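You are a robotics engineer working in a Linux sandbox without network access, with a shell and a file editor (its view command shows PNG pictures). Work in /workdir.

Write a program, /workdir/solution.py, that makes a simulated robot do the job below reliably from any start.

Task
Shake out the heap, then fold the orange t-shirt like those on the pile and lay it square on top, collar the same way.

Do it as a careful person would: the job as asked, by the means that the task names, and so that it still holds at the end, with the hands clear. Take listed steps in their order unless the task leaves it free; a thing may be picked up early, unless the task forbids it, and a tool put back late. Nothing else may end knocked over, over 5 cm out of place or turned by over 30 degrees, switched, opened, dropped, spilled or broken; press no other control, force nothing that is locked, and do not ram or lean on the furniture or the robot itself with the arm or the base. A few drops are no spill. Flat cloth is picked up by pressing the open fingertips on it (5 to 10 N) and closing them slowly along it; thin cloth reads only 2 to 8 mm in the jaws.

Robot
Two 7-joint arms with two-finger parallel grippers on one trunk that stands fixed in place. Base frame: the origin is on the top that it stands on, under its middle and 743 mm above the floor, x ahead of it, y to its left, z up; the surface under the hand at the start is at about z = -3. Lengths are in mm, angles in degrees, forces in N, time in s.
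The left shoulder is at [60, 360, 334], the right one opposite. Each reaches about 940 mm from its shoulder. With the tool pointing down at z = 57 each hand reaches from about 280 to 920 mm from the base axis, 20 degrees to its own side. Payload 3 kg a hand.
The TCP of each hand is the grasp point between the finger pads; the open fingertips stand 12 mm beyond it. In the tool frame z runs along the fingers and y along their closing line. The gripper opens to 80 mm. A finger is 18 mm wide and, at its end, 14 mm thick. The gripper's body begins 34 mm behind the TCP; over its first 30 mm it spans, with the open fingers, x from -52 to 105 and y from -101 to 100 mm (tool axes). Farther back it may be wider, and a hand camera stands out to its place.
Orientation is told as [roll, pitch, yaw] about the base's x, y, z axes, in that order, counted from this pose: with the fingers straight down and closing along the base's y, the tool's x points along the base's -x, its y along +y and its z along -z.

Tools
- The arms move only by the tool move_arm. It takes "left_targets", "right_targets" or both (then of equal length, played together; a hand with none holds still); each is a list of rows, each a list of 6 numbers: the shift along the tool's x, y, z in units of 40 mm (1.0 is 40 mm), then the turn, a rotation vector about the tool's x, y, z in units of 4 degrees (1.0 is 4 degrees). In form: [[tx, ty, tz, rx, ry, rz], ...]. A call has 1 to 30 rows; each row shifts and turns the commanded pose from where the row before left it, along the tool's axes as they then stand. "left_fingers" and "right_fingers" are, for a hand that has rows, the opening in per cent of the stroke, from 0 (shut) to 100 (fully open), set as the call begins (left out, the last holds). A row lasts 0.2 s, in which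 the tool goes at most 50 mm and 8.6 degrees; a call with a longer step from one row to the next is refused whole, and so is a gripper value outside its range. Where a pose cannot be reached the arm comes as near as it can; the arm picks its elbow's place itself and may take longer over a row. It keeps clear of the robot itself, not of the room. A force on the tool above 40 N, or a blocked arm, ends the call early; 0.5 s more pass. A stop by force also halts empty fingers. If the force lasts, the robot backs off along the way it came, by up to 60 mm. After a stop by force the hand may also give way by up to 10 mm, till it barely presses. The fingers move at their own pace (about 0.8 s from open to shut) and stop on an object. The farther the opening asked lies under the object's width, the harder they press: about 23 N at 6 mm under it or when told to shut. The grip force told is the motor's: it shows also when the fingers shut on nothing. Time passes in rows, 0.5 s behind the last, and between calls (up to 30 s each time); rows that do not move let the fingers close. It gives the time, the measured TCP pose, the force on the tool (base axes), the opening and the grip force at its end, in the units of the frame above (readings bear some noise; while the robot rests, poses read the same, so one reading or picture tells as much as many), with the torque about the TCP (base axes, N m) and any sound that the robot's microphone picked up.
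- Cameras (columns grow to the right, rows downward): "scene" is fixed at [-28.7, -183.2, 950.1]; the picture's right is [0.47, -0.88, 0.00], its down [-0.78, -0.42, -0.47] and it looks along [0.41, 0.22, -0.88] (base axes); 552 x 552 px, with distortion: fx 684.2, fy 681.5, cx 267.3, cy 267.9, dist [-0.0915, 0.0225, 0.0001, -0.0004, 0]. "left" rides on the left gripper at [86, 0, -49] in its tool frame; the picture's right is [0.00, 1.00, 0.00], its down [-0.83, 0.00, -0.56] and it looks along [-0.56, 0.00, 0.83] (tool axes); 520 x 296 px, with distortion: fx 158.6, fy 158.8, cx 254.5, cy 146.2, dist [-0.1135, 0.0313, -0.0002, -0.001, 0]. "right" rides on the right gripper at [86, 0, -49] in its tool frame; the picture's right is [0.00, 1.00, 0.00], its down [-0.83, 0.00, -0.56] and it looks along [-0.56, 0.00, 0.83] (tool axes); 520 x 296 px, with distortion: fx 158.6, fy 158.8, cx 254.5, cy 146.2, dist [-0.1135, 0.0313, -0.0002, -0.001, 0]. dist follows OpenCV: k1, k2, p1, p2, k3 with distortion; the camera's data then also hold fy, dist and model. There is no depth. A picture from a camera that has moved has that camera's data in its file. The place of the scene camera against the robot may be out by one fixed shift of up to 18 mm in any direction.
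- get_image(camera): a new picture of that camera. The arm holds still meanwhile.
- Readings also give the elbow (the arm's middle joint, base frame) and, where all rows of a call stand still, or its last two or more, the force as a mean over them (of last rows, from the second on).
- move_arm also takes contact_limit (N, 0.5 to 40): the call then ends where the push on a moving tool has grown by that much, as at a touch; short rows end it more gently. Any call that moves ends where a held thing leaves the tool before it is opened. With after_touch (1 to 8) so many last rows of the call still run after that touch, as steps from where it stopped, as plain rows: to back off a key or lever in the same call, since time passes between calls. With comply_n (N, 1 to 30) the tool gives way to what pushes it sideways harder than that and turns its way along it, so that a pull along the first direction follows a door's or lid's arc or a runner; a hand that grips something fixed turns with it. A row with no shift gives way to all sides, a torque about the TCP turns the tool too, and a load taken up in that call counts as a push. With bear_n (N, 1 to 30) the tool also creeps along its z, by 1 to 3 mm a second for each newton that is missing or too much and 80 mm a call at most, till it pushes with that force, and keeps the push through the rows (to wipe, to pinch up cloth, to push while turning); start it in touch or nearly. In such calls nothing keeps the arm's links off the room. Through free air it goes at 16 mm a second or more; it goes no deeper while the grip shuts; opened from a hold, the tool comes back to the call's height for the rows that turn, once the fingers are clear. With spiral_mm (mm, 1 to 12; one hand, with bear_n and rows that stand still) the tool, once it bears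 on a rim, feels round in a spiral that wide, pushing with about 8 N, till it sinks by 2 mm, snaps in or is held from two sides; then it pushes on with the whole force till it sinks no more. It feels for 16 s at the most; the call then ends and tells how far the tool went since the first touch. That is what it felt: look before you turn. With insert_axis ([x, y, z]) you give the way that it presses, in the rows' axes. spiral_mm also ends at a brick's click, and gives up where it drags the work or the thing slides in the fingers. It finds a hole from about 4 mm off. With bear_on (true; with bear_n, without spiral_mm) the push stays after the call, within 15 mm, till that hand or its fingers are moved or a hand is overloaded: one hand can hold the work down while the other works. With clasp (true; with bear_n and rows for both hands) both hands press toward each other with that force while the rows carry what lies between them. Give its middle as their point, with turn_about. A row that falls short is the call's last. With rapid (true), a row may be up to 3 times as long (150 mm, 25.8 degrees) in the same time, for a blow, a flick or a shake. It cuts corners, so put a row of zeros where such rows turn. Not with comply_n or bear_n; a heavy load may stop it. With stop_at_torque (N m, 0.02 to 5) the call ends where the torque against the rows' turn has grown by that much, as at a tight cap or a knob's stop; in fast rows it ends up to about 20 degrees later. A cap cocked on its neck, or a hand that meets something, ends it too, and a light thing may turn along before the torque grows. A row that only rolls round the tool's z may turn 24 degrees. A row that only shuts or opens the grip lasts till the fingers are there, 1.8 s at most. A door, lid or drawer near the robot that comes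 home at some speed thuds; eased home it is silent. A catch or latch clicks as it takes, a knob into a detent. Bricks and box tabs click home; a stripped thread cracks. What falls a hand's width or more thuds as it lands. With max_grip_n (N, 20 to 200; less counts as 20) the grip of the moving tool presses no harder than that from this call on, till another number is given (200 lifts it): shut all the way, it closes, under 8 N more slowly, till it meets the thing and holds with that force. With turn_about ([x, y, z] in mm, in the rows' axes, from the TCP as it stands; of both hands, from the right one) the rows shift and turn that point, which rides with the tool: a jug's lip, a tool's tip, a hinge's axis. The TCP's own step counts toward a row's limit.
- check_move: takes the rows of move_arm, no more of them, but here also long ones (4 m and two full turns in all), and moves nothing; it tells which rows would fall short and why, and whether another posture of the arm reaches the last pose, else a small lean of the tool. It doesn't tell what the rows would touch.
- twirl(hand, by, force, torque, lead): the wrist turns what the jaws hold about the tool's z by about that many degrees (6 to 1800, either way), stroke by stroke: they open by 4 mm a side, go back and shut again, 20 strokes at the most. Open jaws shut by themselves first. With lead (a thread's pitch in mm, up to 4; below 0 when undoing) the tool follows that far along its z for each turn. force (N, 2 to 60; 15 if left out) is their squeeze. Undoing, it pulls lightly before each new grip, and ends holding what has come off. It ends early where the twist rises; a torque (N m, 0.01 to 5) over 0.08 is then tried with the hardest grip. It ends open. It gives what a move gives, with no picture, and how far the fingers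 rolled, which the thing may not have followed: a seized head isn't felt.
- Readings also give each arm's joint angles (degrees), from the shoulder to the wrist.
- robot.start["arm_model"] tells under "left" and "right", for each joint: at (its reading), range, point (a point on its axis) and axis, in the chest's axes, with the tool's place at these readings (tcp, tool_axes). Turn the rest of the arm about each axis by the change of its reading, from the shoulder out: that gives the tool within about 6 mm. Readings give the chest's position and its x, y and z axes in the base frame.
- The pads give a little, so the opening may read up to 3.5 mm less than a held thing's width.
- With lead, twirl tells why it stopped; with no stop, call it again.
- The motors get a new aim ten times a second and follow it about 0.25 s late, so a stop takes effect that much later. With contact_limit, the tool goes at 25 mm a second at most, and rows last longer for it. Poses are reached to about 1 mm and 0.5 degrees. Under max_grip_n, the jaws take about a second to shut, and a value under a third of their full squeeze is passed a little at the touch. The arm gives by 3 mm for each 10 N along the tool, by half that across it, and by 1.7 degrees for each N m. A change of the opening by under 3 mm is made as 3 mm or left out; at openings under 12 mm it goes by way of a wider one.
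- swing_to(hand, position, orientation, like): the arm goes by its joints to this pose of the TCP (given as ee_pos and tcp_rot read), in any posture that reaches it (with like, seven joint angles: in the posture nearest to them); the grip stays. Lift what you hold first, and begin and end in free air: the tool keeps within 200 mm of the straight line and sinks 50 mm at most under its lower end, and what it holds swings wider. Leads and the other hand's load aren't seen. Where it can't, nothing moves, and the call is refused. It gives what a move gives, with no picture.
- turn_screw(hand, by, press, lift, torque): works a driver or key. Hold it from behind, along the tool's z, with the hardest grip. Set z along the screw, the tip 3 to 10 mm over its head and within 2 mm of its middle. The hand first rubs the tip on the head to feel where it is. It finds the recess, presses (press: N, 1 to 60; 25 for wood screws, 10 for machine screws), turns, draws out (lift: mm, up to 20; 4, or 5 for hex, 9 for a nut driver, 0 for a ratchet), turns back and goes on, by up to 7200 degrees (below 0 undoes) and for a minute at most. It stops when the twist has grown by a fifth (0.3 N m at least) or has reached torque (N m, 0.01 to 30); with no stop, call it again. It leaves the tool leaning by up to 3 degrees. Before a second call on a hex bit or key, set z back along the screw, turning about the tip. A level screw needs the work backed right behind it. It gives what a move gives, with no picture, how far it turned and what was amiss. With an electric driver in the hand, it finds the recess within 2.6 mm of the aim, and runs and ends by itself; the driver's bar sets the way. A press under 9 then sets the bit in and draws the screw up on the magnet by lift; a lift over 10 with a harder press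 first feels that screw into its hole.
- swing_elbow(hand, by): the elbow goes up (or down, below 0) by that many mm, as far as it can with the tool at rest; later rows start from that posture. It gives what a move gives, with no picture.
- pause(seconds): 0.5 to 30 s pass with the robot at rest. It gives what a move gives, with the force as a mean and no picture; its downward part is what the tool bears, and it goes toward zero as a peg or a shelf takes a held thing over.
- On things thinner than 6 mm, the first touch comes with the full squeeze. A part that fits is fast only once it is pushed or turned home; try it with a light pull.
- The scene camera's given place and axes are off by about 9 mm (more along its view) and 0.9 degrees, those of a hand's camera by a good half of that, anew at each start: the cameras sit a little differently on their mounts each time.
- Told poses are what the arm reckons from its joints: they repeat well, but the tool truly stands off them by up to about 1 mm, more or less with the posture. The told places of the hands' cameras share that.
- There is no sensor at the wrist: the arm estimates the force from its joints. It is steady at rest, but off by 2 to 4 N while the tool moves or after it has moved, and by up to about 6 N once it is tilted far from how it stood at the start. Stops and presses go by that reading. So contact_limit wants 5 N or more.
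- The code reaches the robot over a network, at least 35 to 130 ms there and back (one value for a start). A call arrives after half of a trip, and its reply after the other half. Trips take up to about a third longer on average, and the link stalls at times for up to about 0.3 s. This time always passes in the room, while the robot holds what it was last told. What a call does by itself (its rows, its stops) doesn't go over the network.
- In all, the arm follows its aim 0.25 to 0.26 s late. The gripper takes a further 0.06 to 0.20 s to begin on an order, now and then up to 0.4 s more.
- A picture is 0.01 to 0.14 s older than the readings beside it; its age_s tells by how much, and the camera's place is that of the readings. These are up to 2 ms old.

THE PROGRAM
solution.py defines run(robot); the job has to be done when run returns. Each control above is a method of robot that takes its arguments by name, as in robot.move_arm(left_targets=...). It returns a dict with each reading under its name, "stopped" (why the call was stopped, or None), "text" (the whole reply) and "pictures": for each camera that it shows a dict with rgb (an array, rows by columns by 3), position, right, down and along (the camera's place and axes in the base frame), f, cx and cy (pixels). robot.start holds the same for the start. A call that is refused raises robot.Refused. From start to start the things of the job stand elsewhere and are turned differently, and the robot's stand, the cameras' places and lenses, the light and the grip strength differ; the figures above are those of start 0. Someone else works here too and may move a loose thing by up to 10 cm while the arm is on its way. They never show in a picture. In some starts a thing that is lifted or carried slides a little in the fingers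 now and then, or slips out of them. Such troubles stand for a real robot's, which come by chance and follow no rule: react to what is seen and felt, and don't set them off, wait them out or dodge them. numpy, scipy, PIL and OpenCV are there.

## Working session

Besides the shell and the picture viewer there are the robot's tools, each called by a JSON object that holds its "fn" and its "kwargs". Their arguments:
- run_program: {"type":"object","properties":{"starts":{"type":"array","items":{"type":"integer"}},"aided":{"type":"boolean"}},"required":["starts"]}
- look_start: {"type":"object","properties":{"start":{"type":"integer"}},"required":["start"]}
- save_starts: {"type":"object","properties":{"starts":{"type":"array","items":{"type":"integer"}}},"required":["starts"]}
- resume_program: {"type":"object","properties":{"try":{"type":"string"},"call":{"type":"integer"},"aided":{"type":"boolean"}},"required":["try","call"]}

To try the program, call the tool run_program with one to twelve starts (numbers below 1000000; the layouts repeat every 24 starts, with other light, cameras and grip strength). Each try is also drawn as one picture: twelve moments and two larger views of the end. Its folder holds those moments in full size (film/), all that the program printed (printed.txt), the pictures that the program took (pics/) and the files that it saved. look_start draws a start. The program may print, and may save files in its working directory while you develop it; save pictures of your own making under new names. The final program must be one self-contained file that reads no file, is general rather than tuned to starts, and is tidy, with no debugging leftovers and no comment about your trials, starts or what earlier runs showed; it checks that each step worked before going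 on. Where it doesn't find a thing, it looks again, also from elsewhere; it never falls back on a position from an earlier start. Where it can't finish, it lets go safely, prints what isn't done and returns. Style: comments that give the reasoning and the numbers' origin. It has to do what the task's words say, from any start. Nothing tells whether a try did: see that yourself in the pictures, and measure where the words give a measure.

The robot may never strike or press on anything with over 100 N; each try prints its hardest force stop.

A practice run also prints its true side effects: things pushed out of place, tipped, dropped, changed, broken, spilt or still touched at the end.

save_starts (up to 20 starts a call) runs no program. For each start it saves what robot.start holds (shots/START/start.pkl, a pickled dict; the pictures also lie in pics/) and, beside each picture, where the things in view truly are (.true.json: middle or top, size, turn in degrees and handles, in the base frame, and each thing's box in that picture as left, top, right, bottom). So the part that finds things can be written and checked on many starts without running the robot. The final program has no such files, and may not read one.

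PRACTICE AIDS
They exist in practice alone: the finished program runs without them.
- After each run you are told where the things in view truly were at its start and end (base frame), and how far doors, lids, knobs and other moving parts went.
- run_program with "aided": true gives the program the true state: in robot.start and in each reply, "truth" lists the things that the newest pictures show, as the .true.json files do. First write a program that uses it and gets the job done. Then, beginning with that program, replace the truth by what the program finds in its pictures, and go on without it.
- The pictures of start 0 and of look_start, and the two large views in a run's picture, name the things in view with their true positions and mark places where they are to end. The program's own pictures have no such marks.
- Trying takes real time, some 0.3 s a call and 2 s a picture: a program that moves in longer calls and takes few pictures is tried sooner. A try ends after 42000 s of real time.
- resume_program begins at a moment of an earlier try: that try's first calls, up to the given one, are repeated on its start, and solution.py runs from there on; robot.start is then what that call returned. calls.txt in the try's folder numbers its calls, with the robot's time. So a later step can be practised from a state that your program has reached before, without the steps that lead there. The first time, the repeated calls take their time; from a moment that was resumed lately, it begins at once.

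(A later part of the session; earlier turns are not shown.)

View /workdir/view/sheet0.jpg

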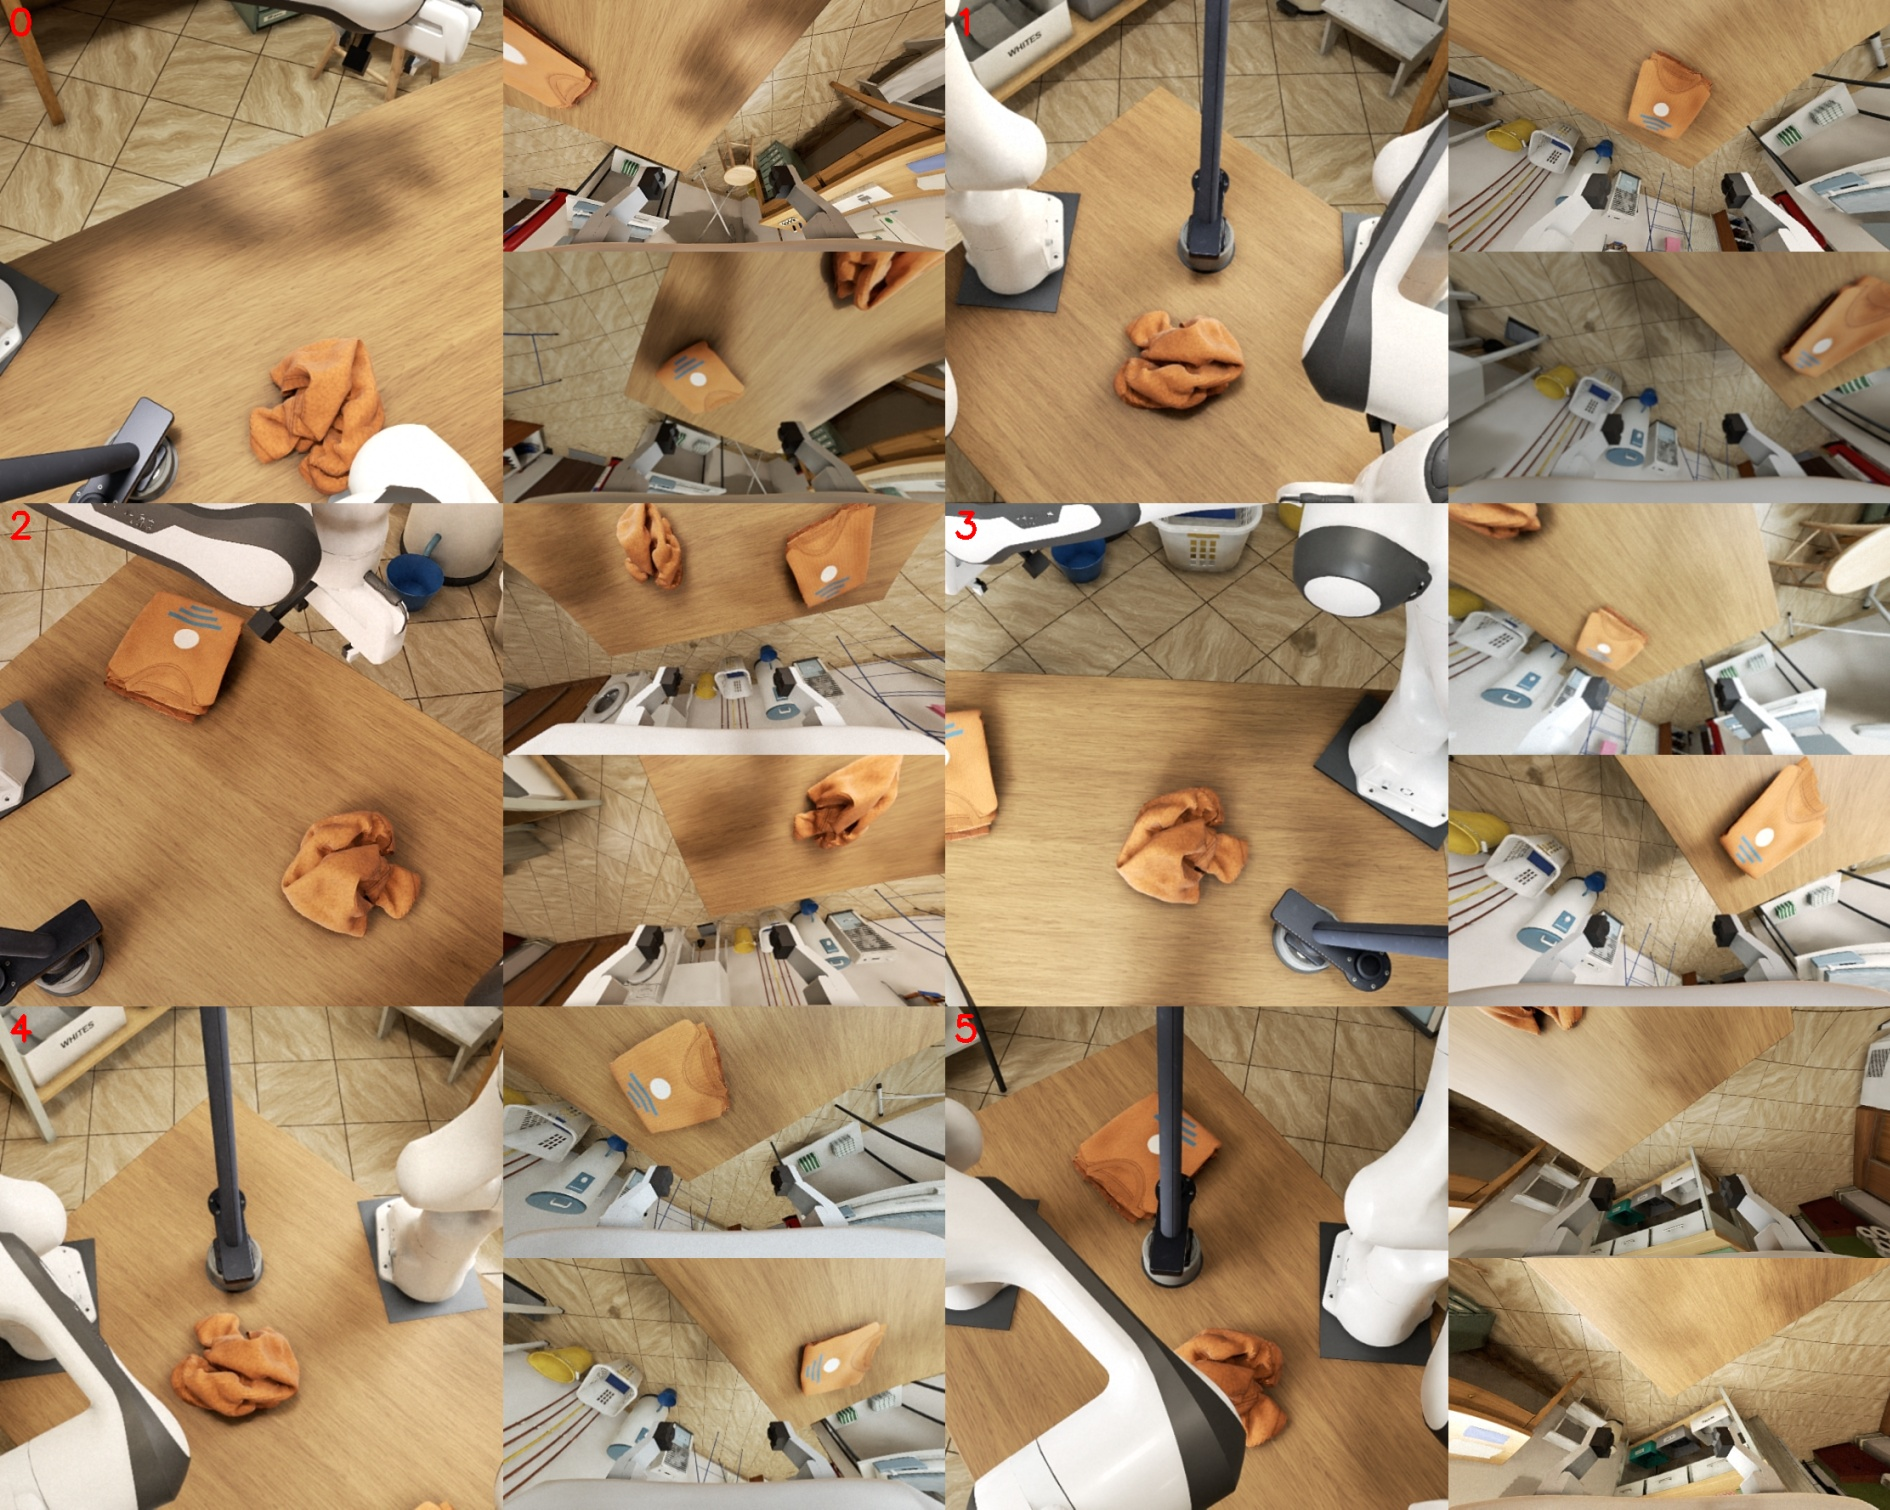

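View /workdir/view/sheet1.jpg

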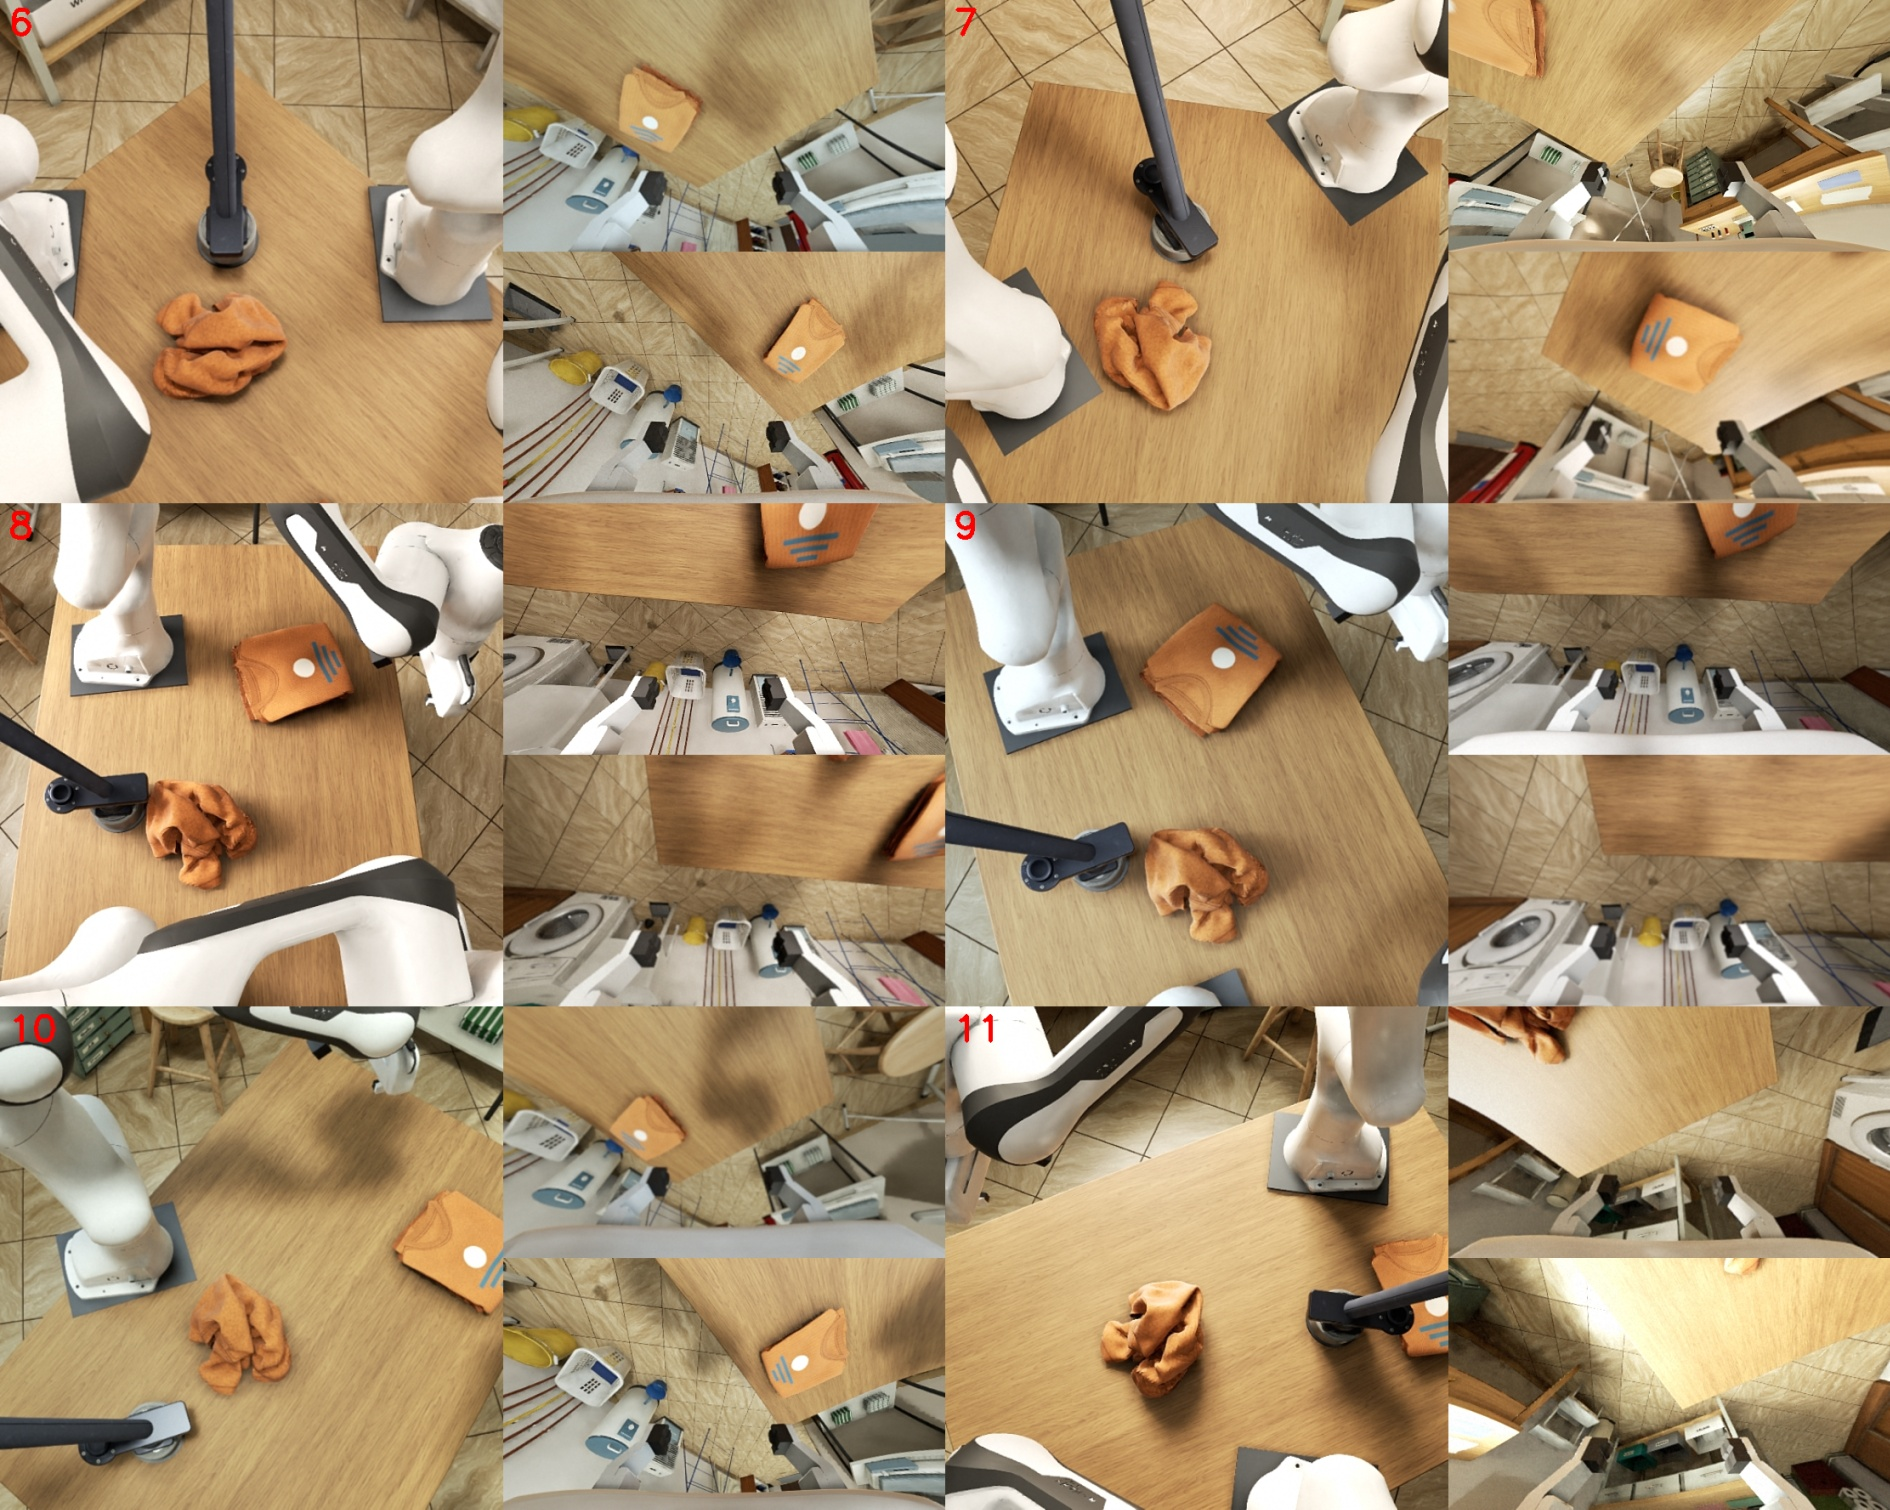

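View /workdir/view/sheet2.jpg

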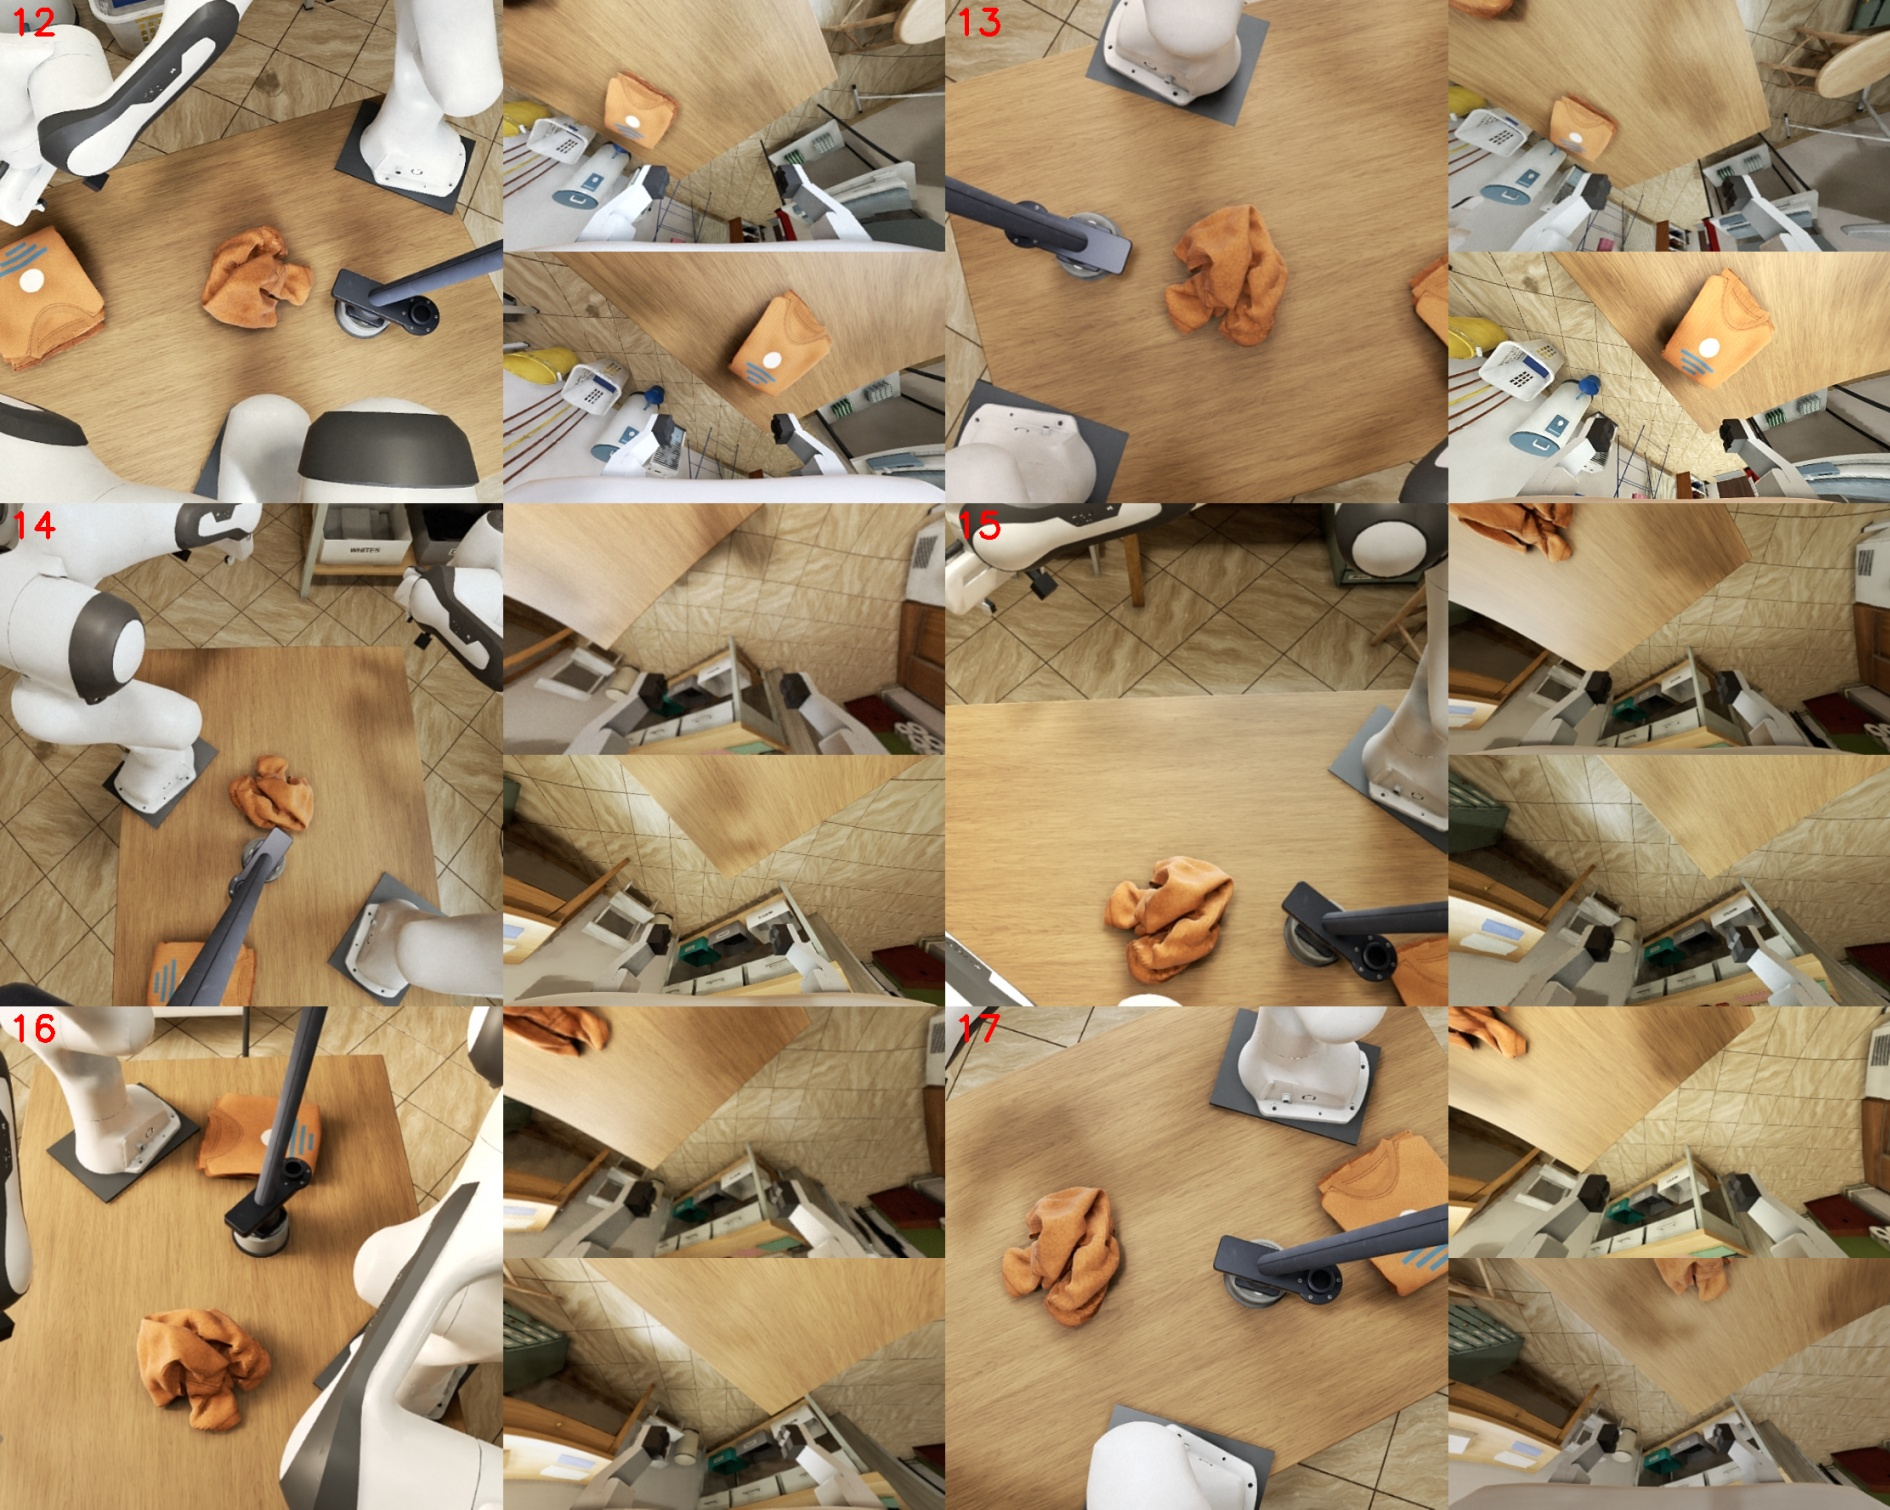

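View /workdir/view/sheet3.jpg

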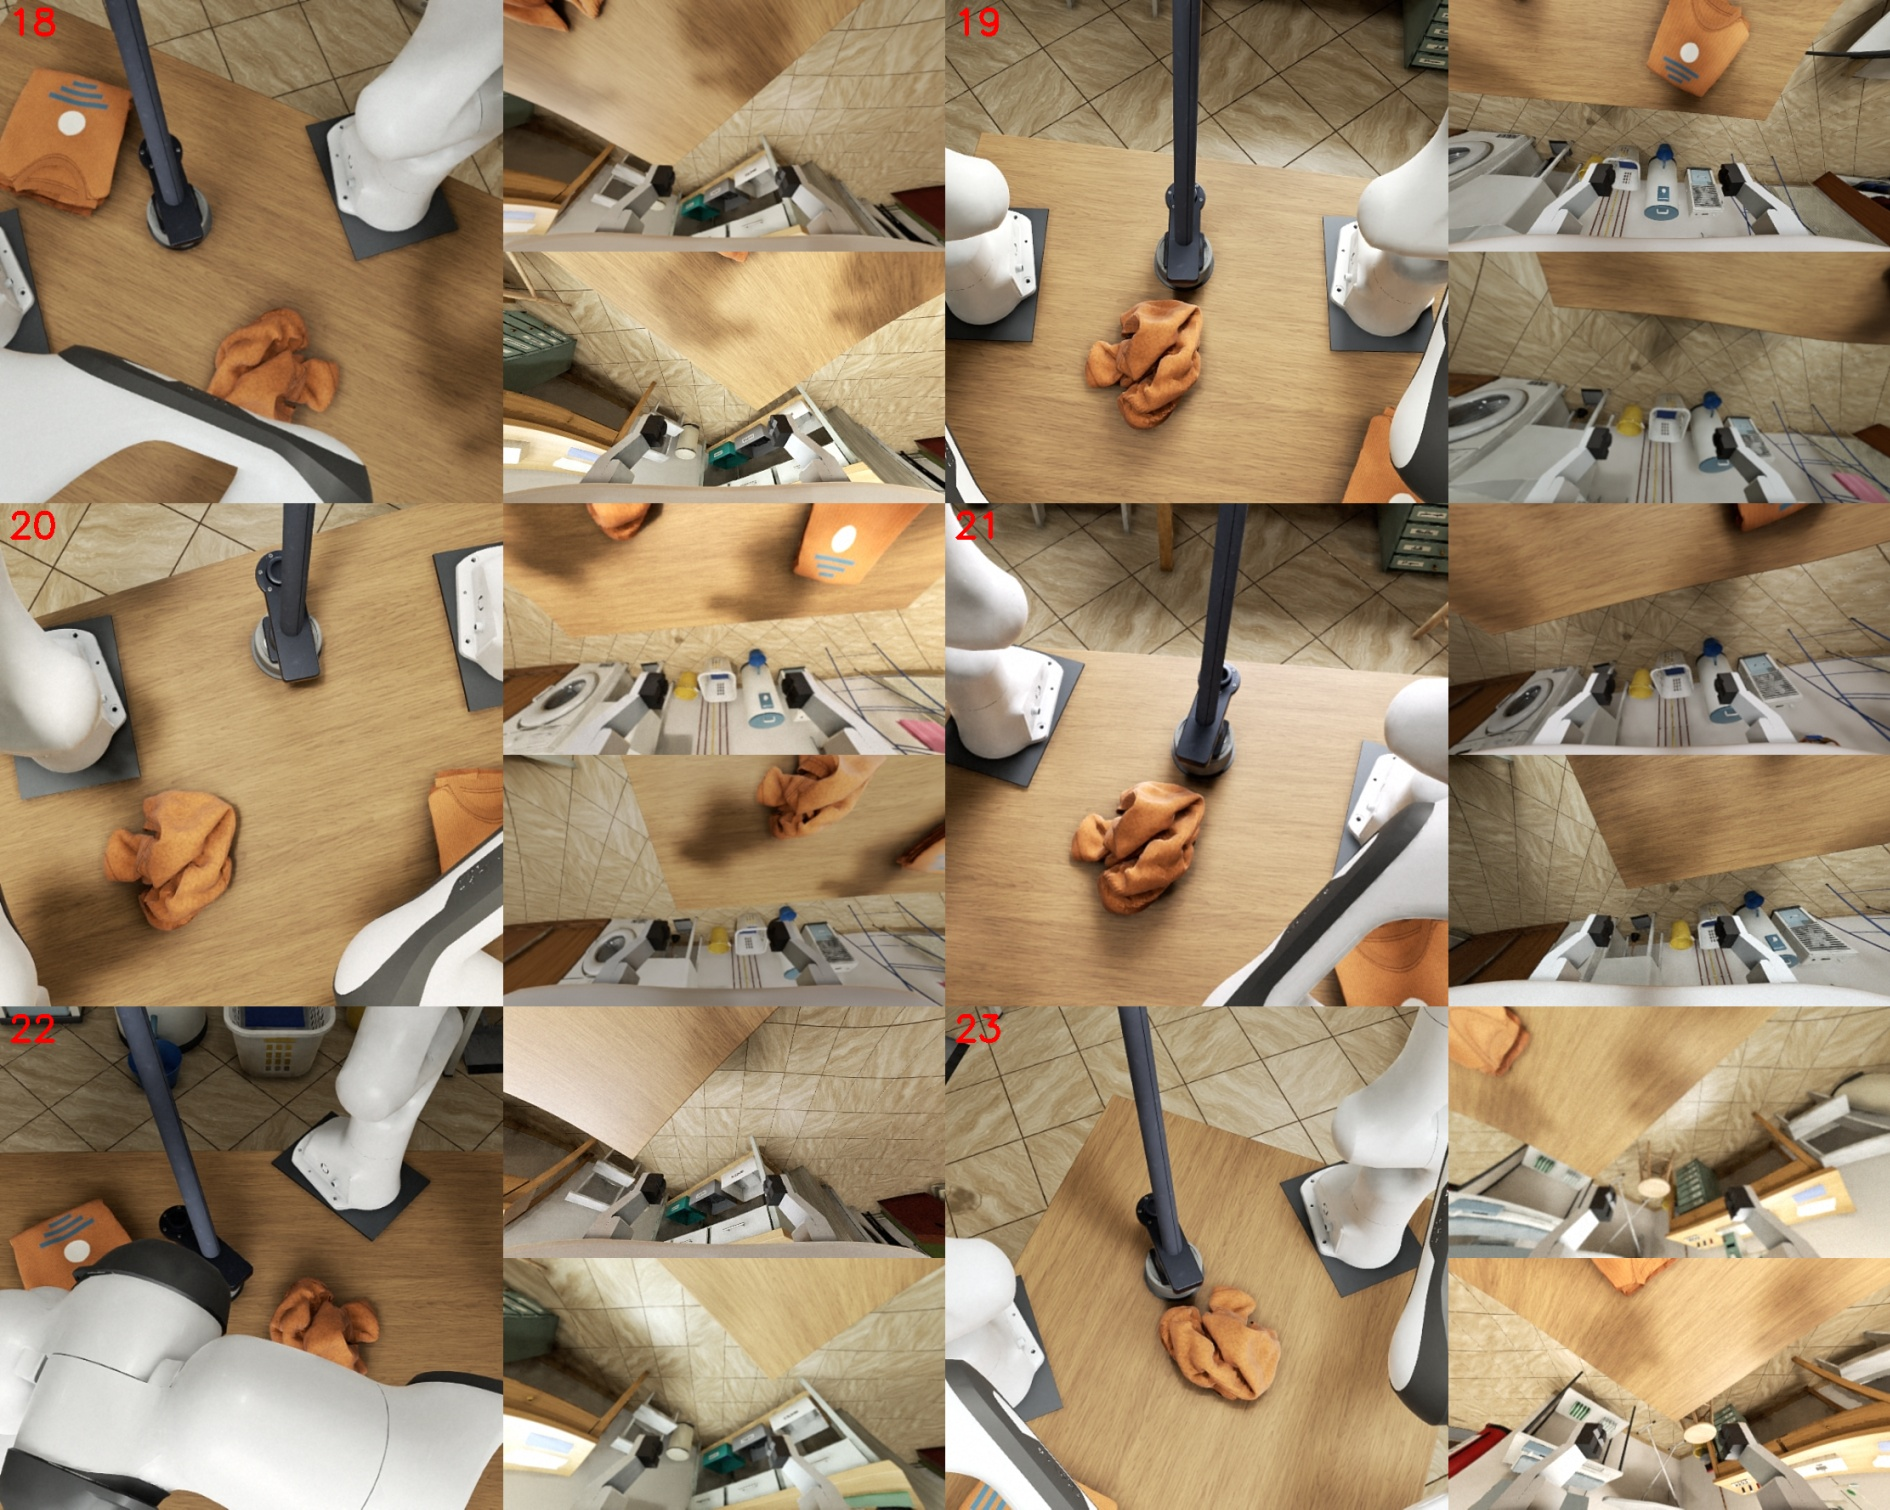

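View /workdir/view/mos.jpg

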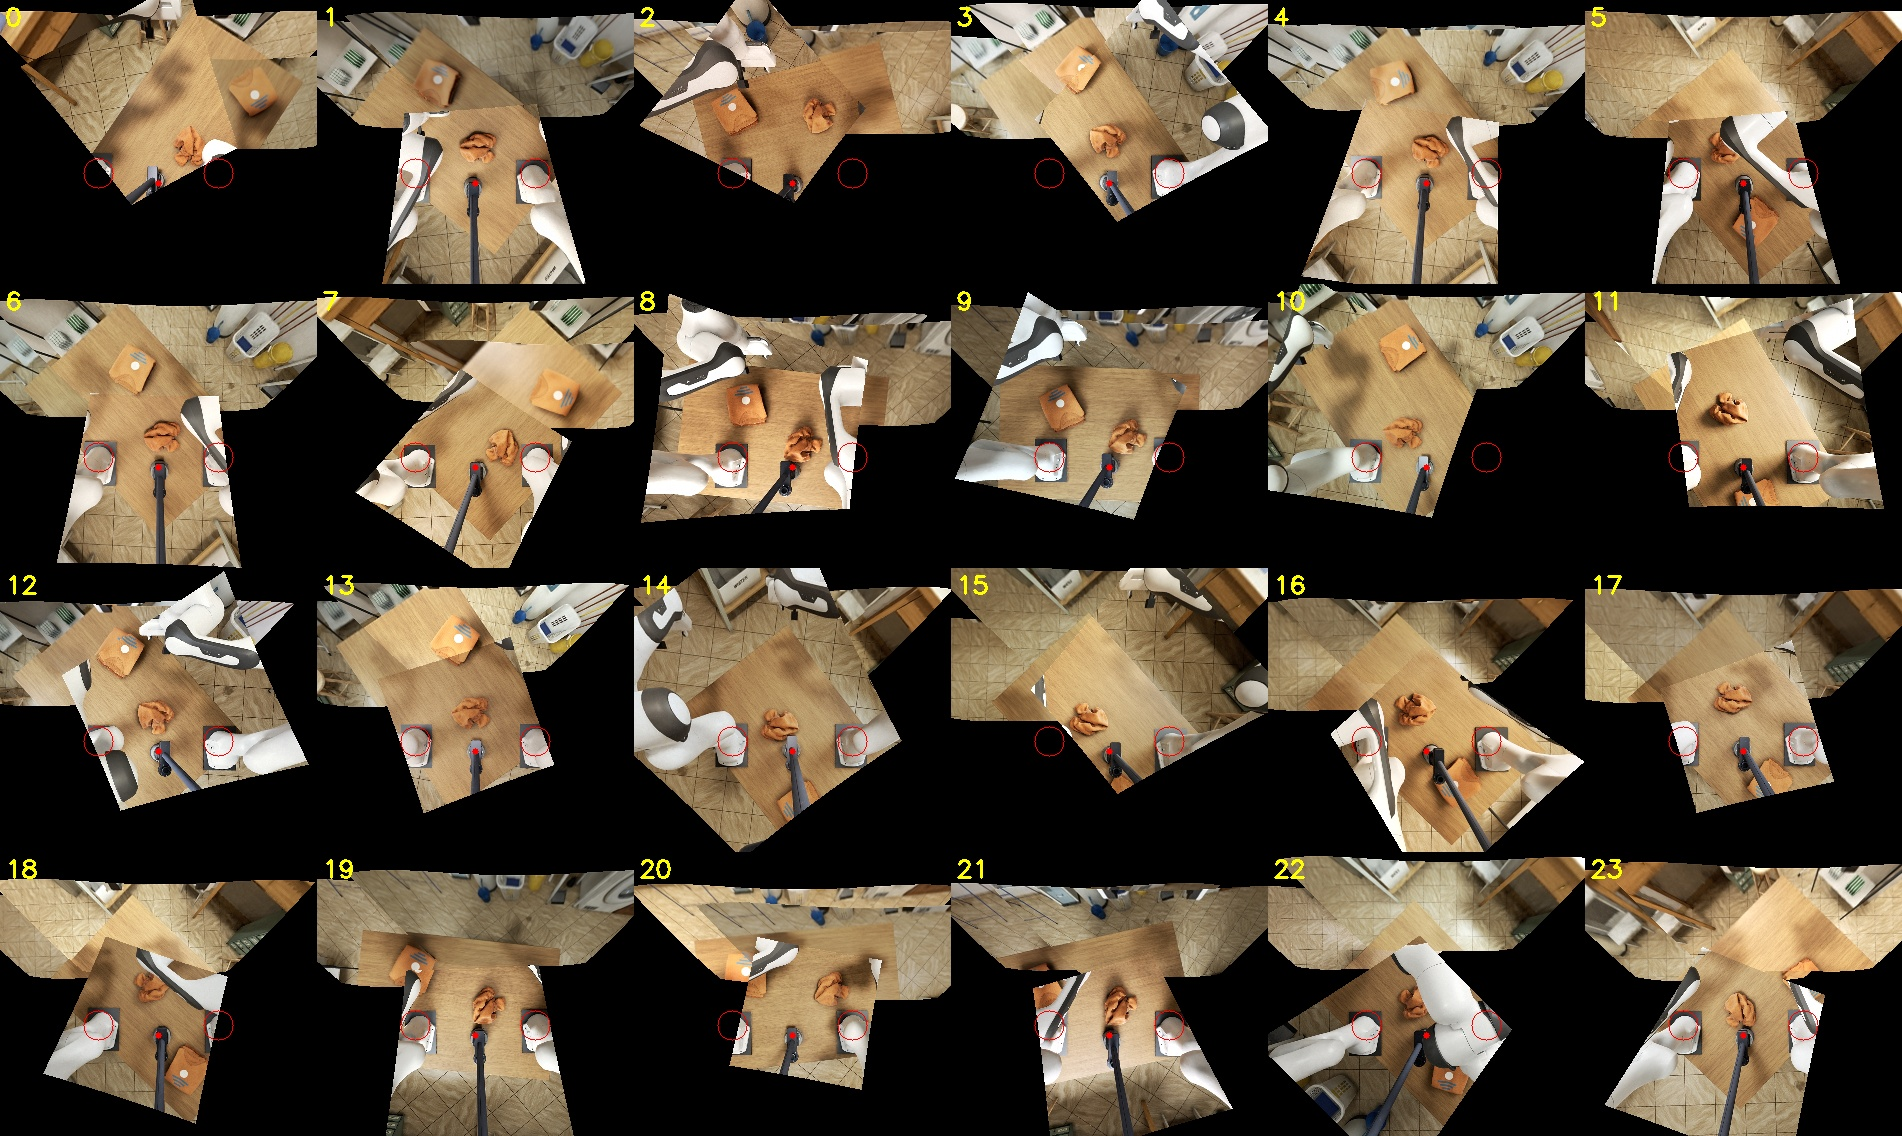

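```bash
cd /workdir; cat > dev/lib0.py <<'E'
import numpy as np, cv2, pickle, time
from scipy.spatial.transform import Rotation as Rot
R0=np.diag([-1.,1.,-1.])
def rpy2R(rpy): return Rot.from_euler('xyz',rpy,degrees=True).as_matrix()@R0
def R2rpy(R): return Rot.from_matrix(R@R0).as_euler('xyz',degrees=True)
def ori(yaw=0,pitch=0,roll=0): return rpy2R([roll,pitch,yaw])
class Bot:
    def __init__(s,robot):
        s.r=robot; s.last=robot.start; s.n=0; s.t0=time.time()
    def pose(s,h): return np.array(s.last[h+'_ee_pos']),rpy2R(s.last[h+'_tcp_rot'])
    def show(s,tag=''):
        l=s.last
        print(f"[{time.time()-s.t0:.0f}s t={l['t']}] {tag} stop={l['stopped']}",*[f"{h[0]}:{l[h+'_ee_pos']} {l[h+'_tcp_rot']} F{l[h+'_contact_force']} w{l[h+'_gripper_width']}" for h in('left','right')])
    def play(s,paths,fingers={},**kw):
        n=len(next(iter(paths.values())))
        rows={}
        for h,path in paths.items():
            p,R=s.pose(h); rr=[]
            for q,Q in path:
                rr.append([*(R.T@(q-p)/40),*(Rot.from_matrix(R.T@Q).as_rotvec(degrees=True)/4)]); p,R=q,Q
            rows[h]=np.array(rr).tolist()
        for i in range(0,n,30):
            a={h+'_targets':rows[h][i:i+30] for h in paths}
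            a.update({h+'_fingers':v for h,v in fingers.items()})
            s.last=s.r.move_arm(**a,**kw)
            if s.last['stopped']: break
        return s.last
    def go(s,step=45,fingers={},rstep=8,extra=0,**goals):
        kw={k:goals.pop(k) for k in list(goals) if k not in('left','right')}
        goals={h:(g if isinstance(g,list) else [g]) for h,g in goals.items()}
        cur={h:s.pose(h) for h in goals}; paths={h:[] for h in goals}
        for k in range(len(next(iter(goals.values())))):
            n=1; seg={}
            for h in goals:
                q,Q=goals[h][k]; p,R=cur[h]
                q=p if q is None else np.array(q,float); Q=R if Q is None else Q
                rv=Rot.from_matrix(Q@R.T).as_rotvec()
                n=max(n,int(np.ceil(np.linalg.norm(q-p)/step)),int(np.ceil(np.degrees(np.linalg.norm(rv))/rstep)))
                seg[h]=(p,R,q,rv); cur[h]=(q,Q)
            for h,(p,R,q,rv) in seg.items():
                paths[h]+=[(p+(q-p)*i/n,Rot.from_rotvec(rv*i/n).as_matrix()@R) for i in range(1,n+1)]
        for h in paths: paths[h]+=[paths[h][-1]]*extra
        r=s.play(paths,fingers,**kw); s.show('go'); return r
    def still(s,hands,n,fingers=None,**kw):
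        a={h+'_targets':[[0]*6]*n for h in hands}
        if fingers is not None: a.update({h+'_fingers':fingers for h in hands})
        s.last=s.r.move_arm(**a,**kw); s.show('still'); return s.last
    def pic(s,cam,name=None):
        r=s.r.get_image(camera=cam); p=r['pictures'][cam]; s.n+=1
        pickle.dump(r,open(f'p{s.n:03d}_{cam}.pkl','wb'))
        s.truth=r.get('truth')
        return p
E
cat > dev/e1.py <<'E'
def run(robot):
    import os
    print(os.getcwd(), os.listdir('.'), os.cpu_count())
    b=Bot(robot); print(robot.start.get('truth'))
    b.go(left=((420,300,250),ori(0,34)),right=((412,-149,300),ori(0,34)))
    print(b.last['text']); print(b.last.keys(), b.last['pictures'].keys())
    b.pic('left');b.pic('right');b.pic('scene'); b.show('pics'); print(b.truth)
    b.go(left=((420,400,350),ori(-90,-56)),right=((412,-149,120),ori(0,0)))
    b.go(right=((412,-149,40),None),fingers={'right':50},step=20)
    b.pic('right')
    b.still(['right'],3,0)
    b.go(right=((412,-149,600),None))
    b.pic('left');b.pic('right');b.pic('scene'); print(b.truth)
    b.go(right=[((412,-149,480),None),((412,-149,620),None)]*4,step=145,rapid=True)
    b.pic('left');print(b.truth)
    b.go(right=[((412,-400,500),None),((412,-300,350),None),((412,0,50),None)])
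    b.still(['right'],3,100)
    b.go(right=((412,-149,450),ori(0,34)))
    b.pic('left');b.pic('right');b.pic('scene'); print(b.truth)
E
cat dev/lib0.py dev/e1.py > solution.py
```

```text
(no output)
```

{"fn": "run_program", "kwargs": {"starts": [2], "aided": true}}

```text
start 2: the program ran to its end; ended at 27 s after 20 calls; force stops 0; side effects: none; picture: runs/004_start2/film.png
truly, at the start (base frame, mm): orange t-shirt middle [412.0, -149.0, 29.0], its own corners (two of the hem, then the upper outer ends) [[361.0, -110.0, -5.0], [427.0, -128.0, -5.0], [454.0, -241.0, -2.0], [393.0, -190.0, -6.0]], the middle of its top edge [394.0, -175.0, 62.0], 17% lying open
truly, at the end (base frame, mm): orange t-shirt middle [382.0, -141.0, 13.0], its own corners (two of the hem, then the upper outer ends) [[353.0, -347.0, -2.0], [364.0, -297.0, 2.0], [449.0, -130.0, 8.0], [365.0, -250.0, 54.0]], the middle of its top edge [412.0, -39.0, 12.0], 26% lying open; folded orange t-shirt middle [445.0, 353.0, 25.0], turned 122.0 degrees; folded orange t-shirt middle [433.0, 347.0, 4.0], turned 119.0 degrees
, -222.0, 481.0], [483.0, -114.0, 461.0], [354.0, -102.0, 210.0], [307.0, -185.0, 272.0]], 'top_z': 618.0, 'own_corners': [[323.0, -147.0, 179.0], [367.0, -145.0, 234.0], [440.0, -144.0, 433.0], [381.0, -206.0, 335.0]], 'lies_open': 0.09, 'neck': [395.0, -154.0, 563.0]}, {'name': 'folded orange t-shirt', 'centre': [445.0, 353.0, 25.0], 'size': [215.0, 244.0, 21.0], 'yaw': 122.0, 'tilt': 0, 'foot_top_z': [14.0, 35.0]}, {'name': 'folded orange t-shirt', 'centre': [433.0, 347.0, 4.0], 'size': [215.0, 244.0, 21.0], 'yaw': 119.0, 'tilt': 0, 'foot_top_z': [-8.0, 16.0]}]
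[115s t=16.8] go stop=None l:[419.5, 399.2, 349.7] [0.5, -55.8, -90.3] F[-1.6, -1.1, 0.5] w80.0 r:[412.4, -148.9, 619.9] [0.3, 0.0, 0.0] F[0.7, 0.6, -0.1] w5.1
[{'name': 'orange t-shirt', 'centre': [391.0, -149.0, 440.0], 'corners': [[404.0, -223.0, 486.0], [485.0, -127.0, 480.0], [383.0, -88.0, 218.0], [318.0, -168.0, 288.0]], 'top_z': 639.0, 'own_corners': [[334.0, -145.0, 186.0], [377.0, -149.0, 247.0], [441.0, -153.0, 453.0], [375.0, -197.0, 348.0]], 'lies_open': 0.09, 'neck': [399.0, -154.0, 579.0]}, {'name': 'folded orange t-shirt', 'centre': [445.0, 353.0, 25.0], 'size': [215.0, 244.0, 21.0], 'yaw': 122.0, 'tilt': 0, 'foot_top_z': [14.0, 35.0]}, {'name': 'folded orange t-shirt', 'centre': [433.0, 347.0, 4.0], 'size': [215.0, 244.0, 21.0], 'yaw': 119.0, 'tilt': 0, 'foot_top_z': [-8.0, 16.0]}]
[162s t=21.9] go stop=None l:[419.4, 399.3, 349.7] [0.5, -55.8, -90.3] F[-1.3, -1.0, 0.0] w80.0 r:[411.4, -2.7, 49.6] [0.3, 0.0, -0.1] F[-0.1, 1.0, 0.5] w5.1
[177s t=23.7] still stop=None l:[419.4, 399.4, 349.7] [0.4, -55.8, -90.3] F[-1.2, -1.1, 0.1] w80.0 r:[411.8, -2.7, 49.1] [0.4, 0.0, -0.1] F[-0.1, 1.5, -0.5] w80.0
[188s t=26.3] go stop=None l:[419.5, 399.4, 349.6] [0.4, -55.8, -90.3] F[-1.3, -1.0, -0.2] w80.0 r:[411.9, -147.7, 450.2] [0.0, 33.8, -0.2] F[-0.2, -0.5, -2.1] w80.0
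[{'name': 'orange t-shirt', 'centre': [382.0, -141.0, 13.0], 'corners': [[353.0, -347.0, -2.0], [468.0, 29.0, -4.0], [382.0, 45.0, 4.0], [289.0, -302.0, 16.0]], 'top_z': 60.0, 'own_corners': [[353.0, -347.0, -2.0], [364.0, -297.0, 2.0], [449.0, -130.0, 8.0], [365.0, -250.0, 54.0]], 'lies_open': 0.26, 'neck': [412.0, -39.0, 12.0]}, {'name': 'folded orange t-shirt', 'centre': [445.0, 353.0, 25.0], 'size': [215.0, 244.0, 21.0], 'yaw': 122.0, 'tilt': 0, 'foot_top_z': [14.0, 35.0]}, {'name': 'folded orange t-shirt', 'centre': [433.0, 347.0, 4.0], 'size': [215.0, 244.0, 21.0], 'yaw': 119.0, 'tilt': 0, 'foot_top_z': [-8.0, 16.0]}]
```

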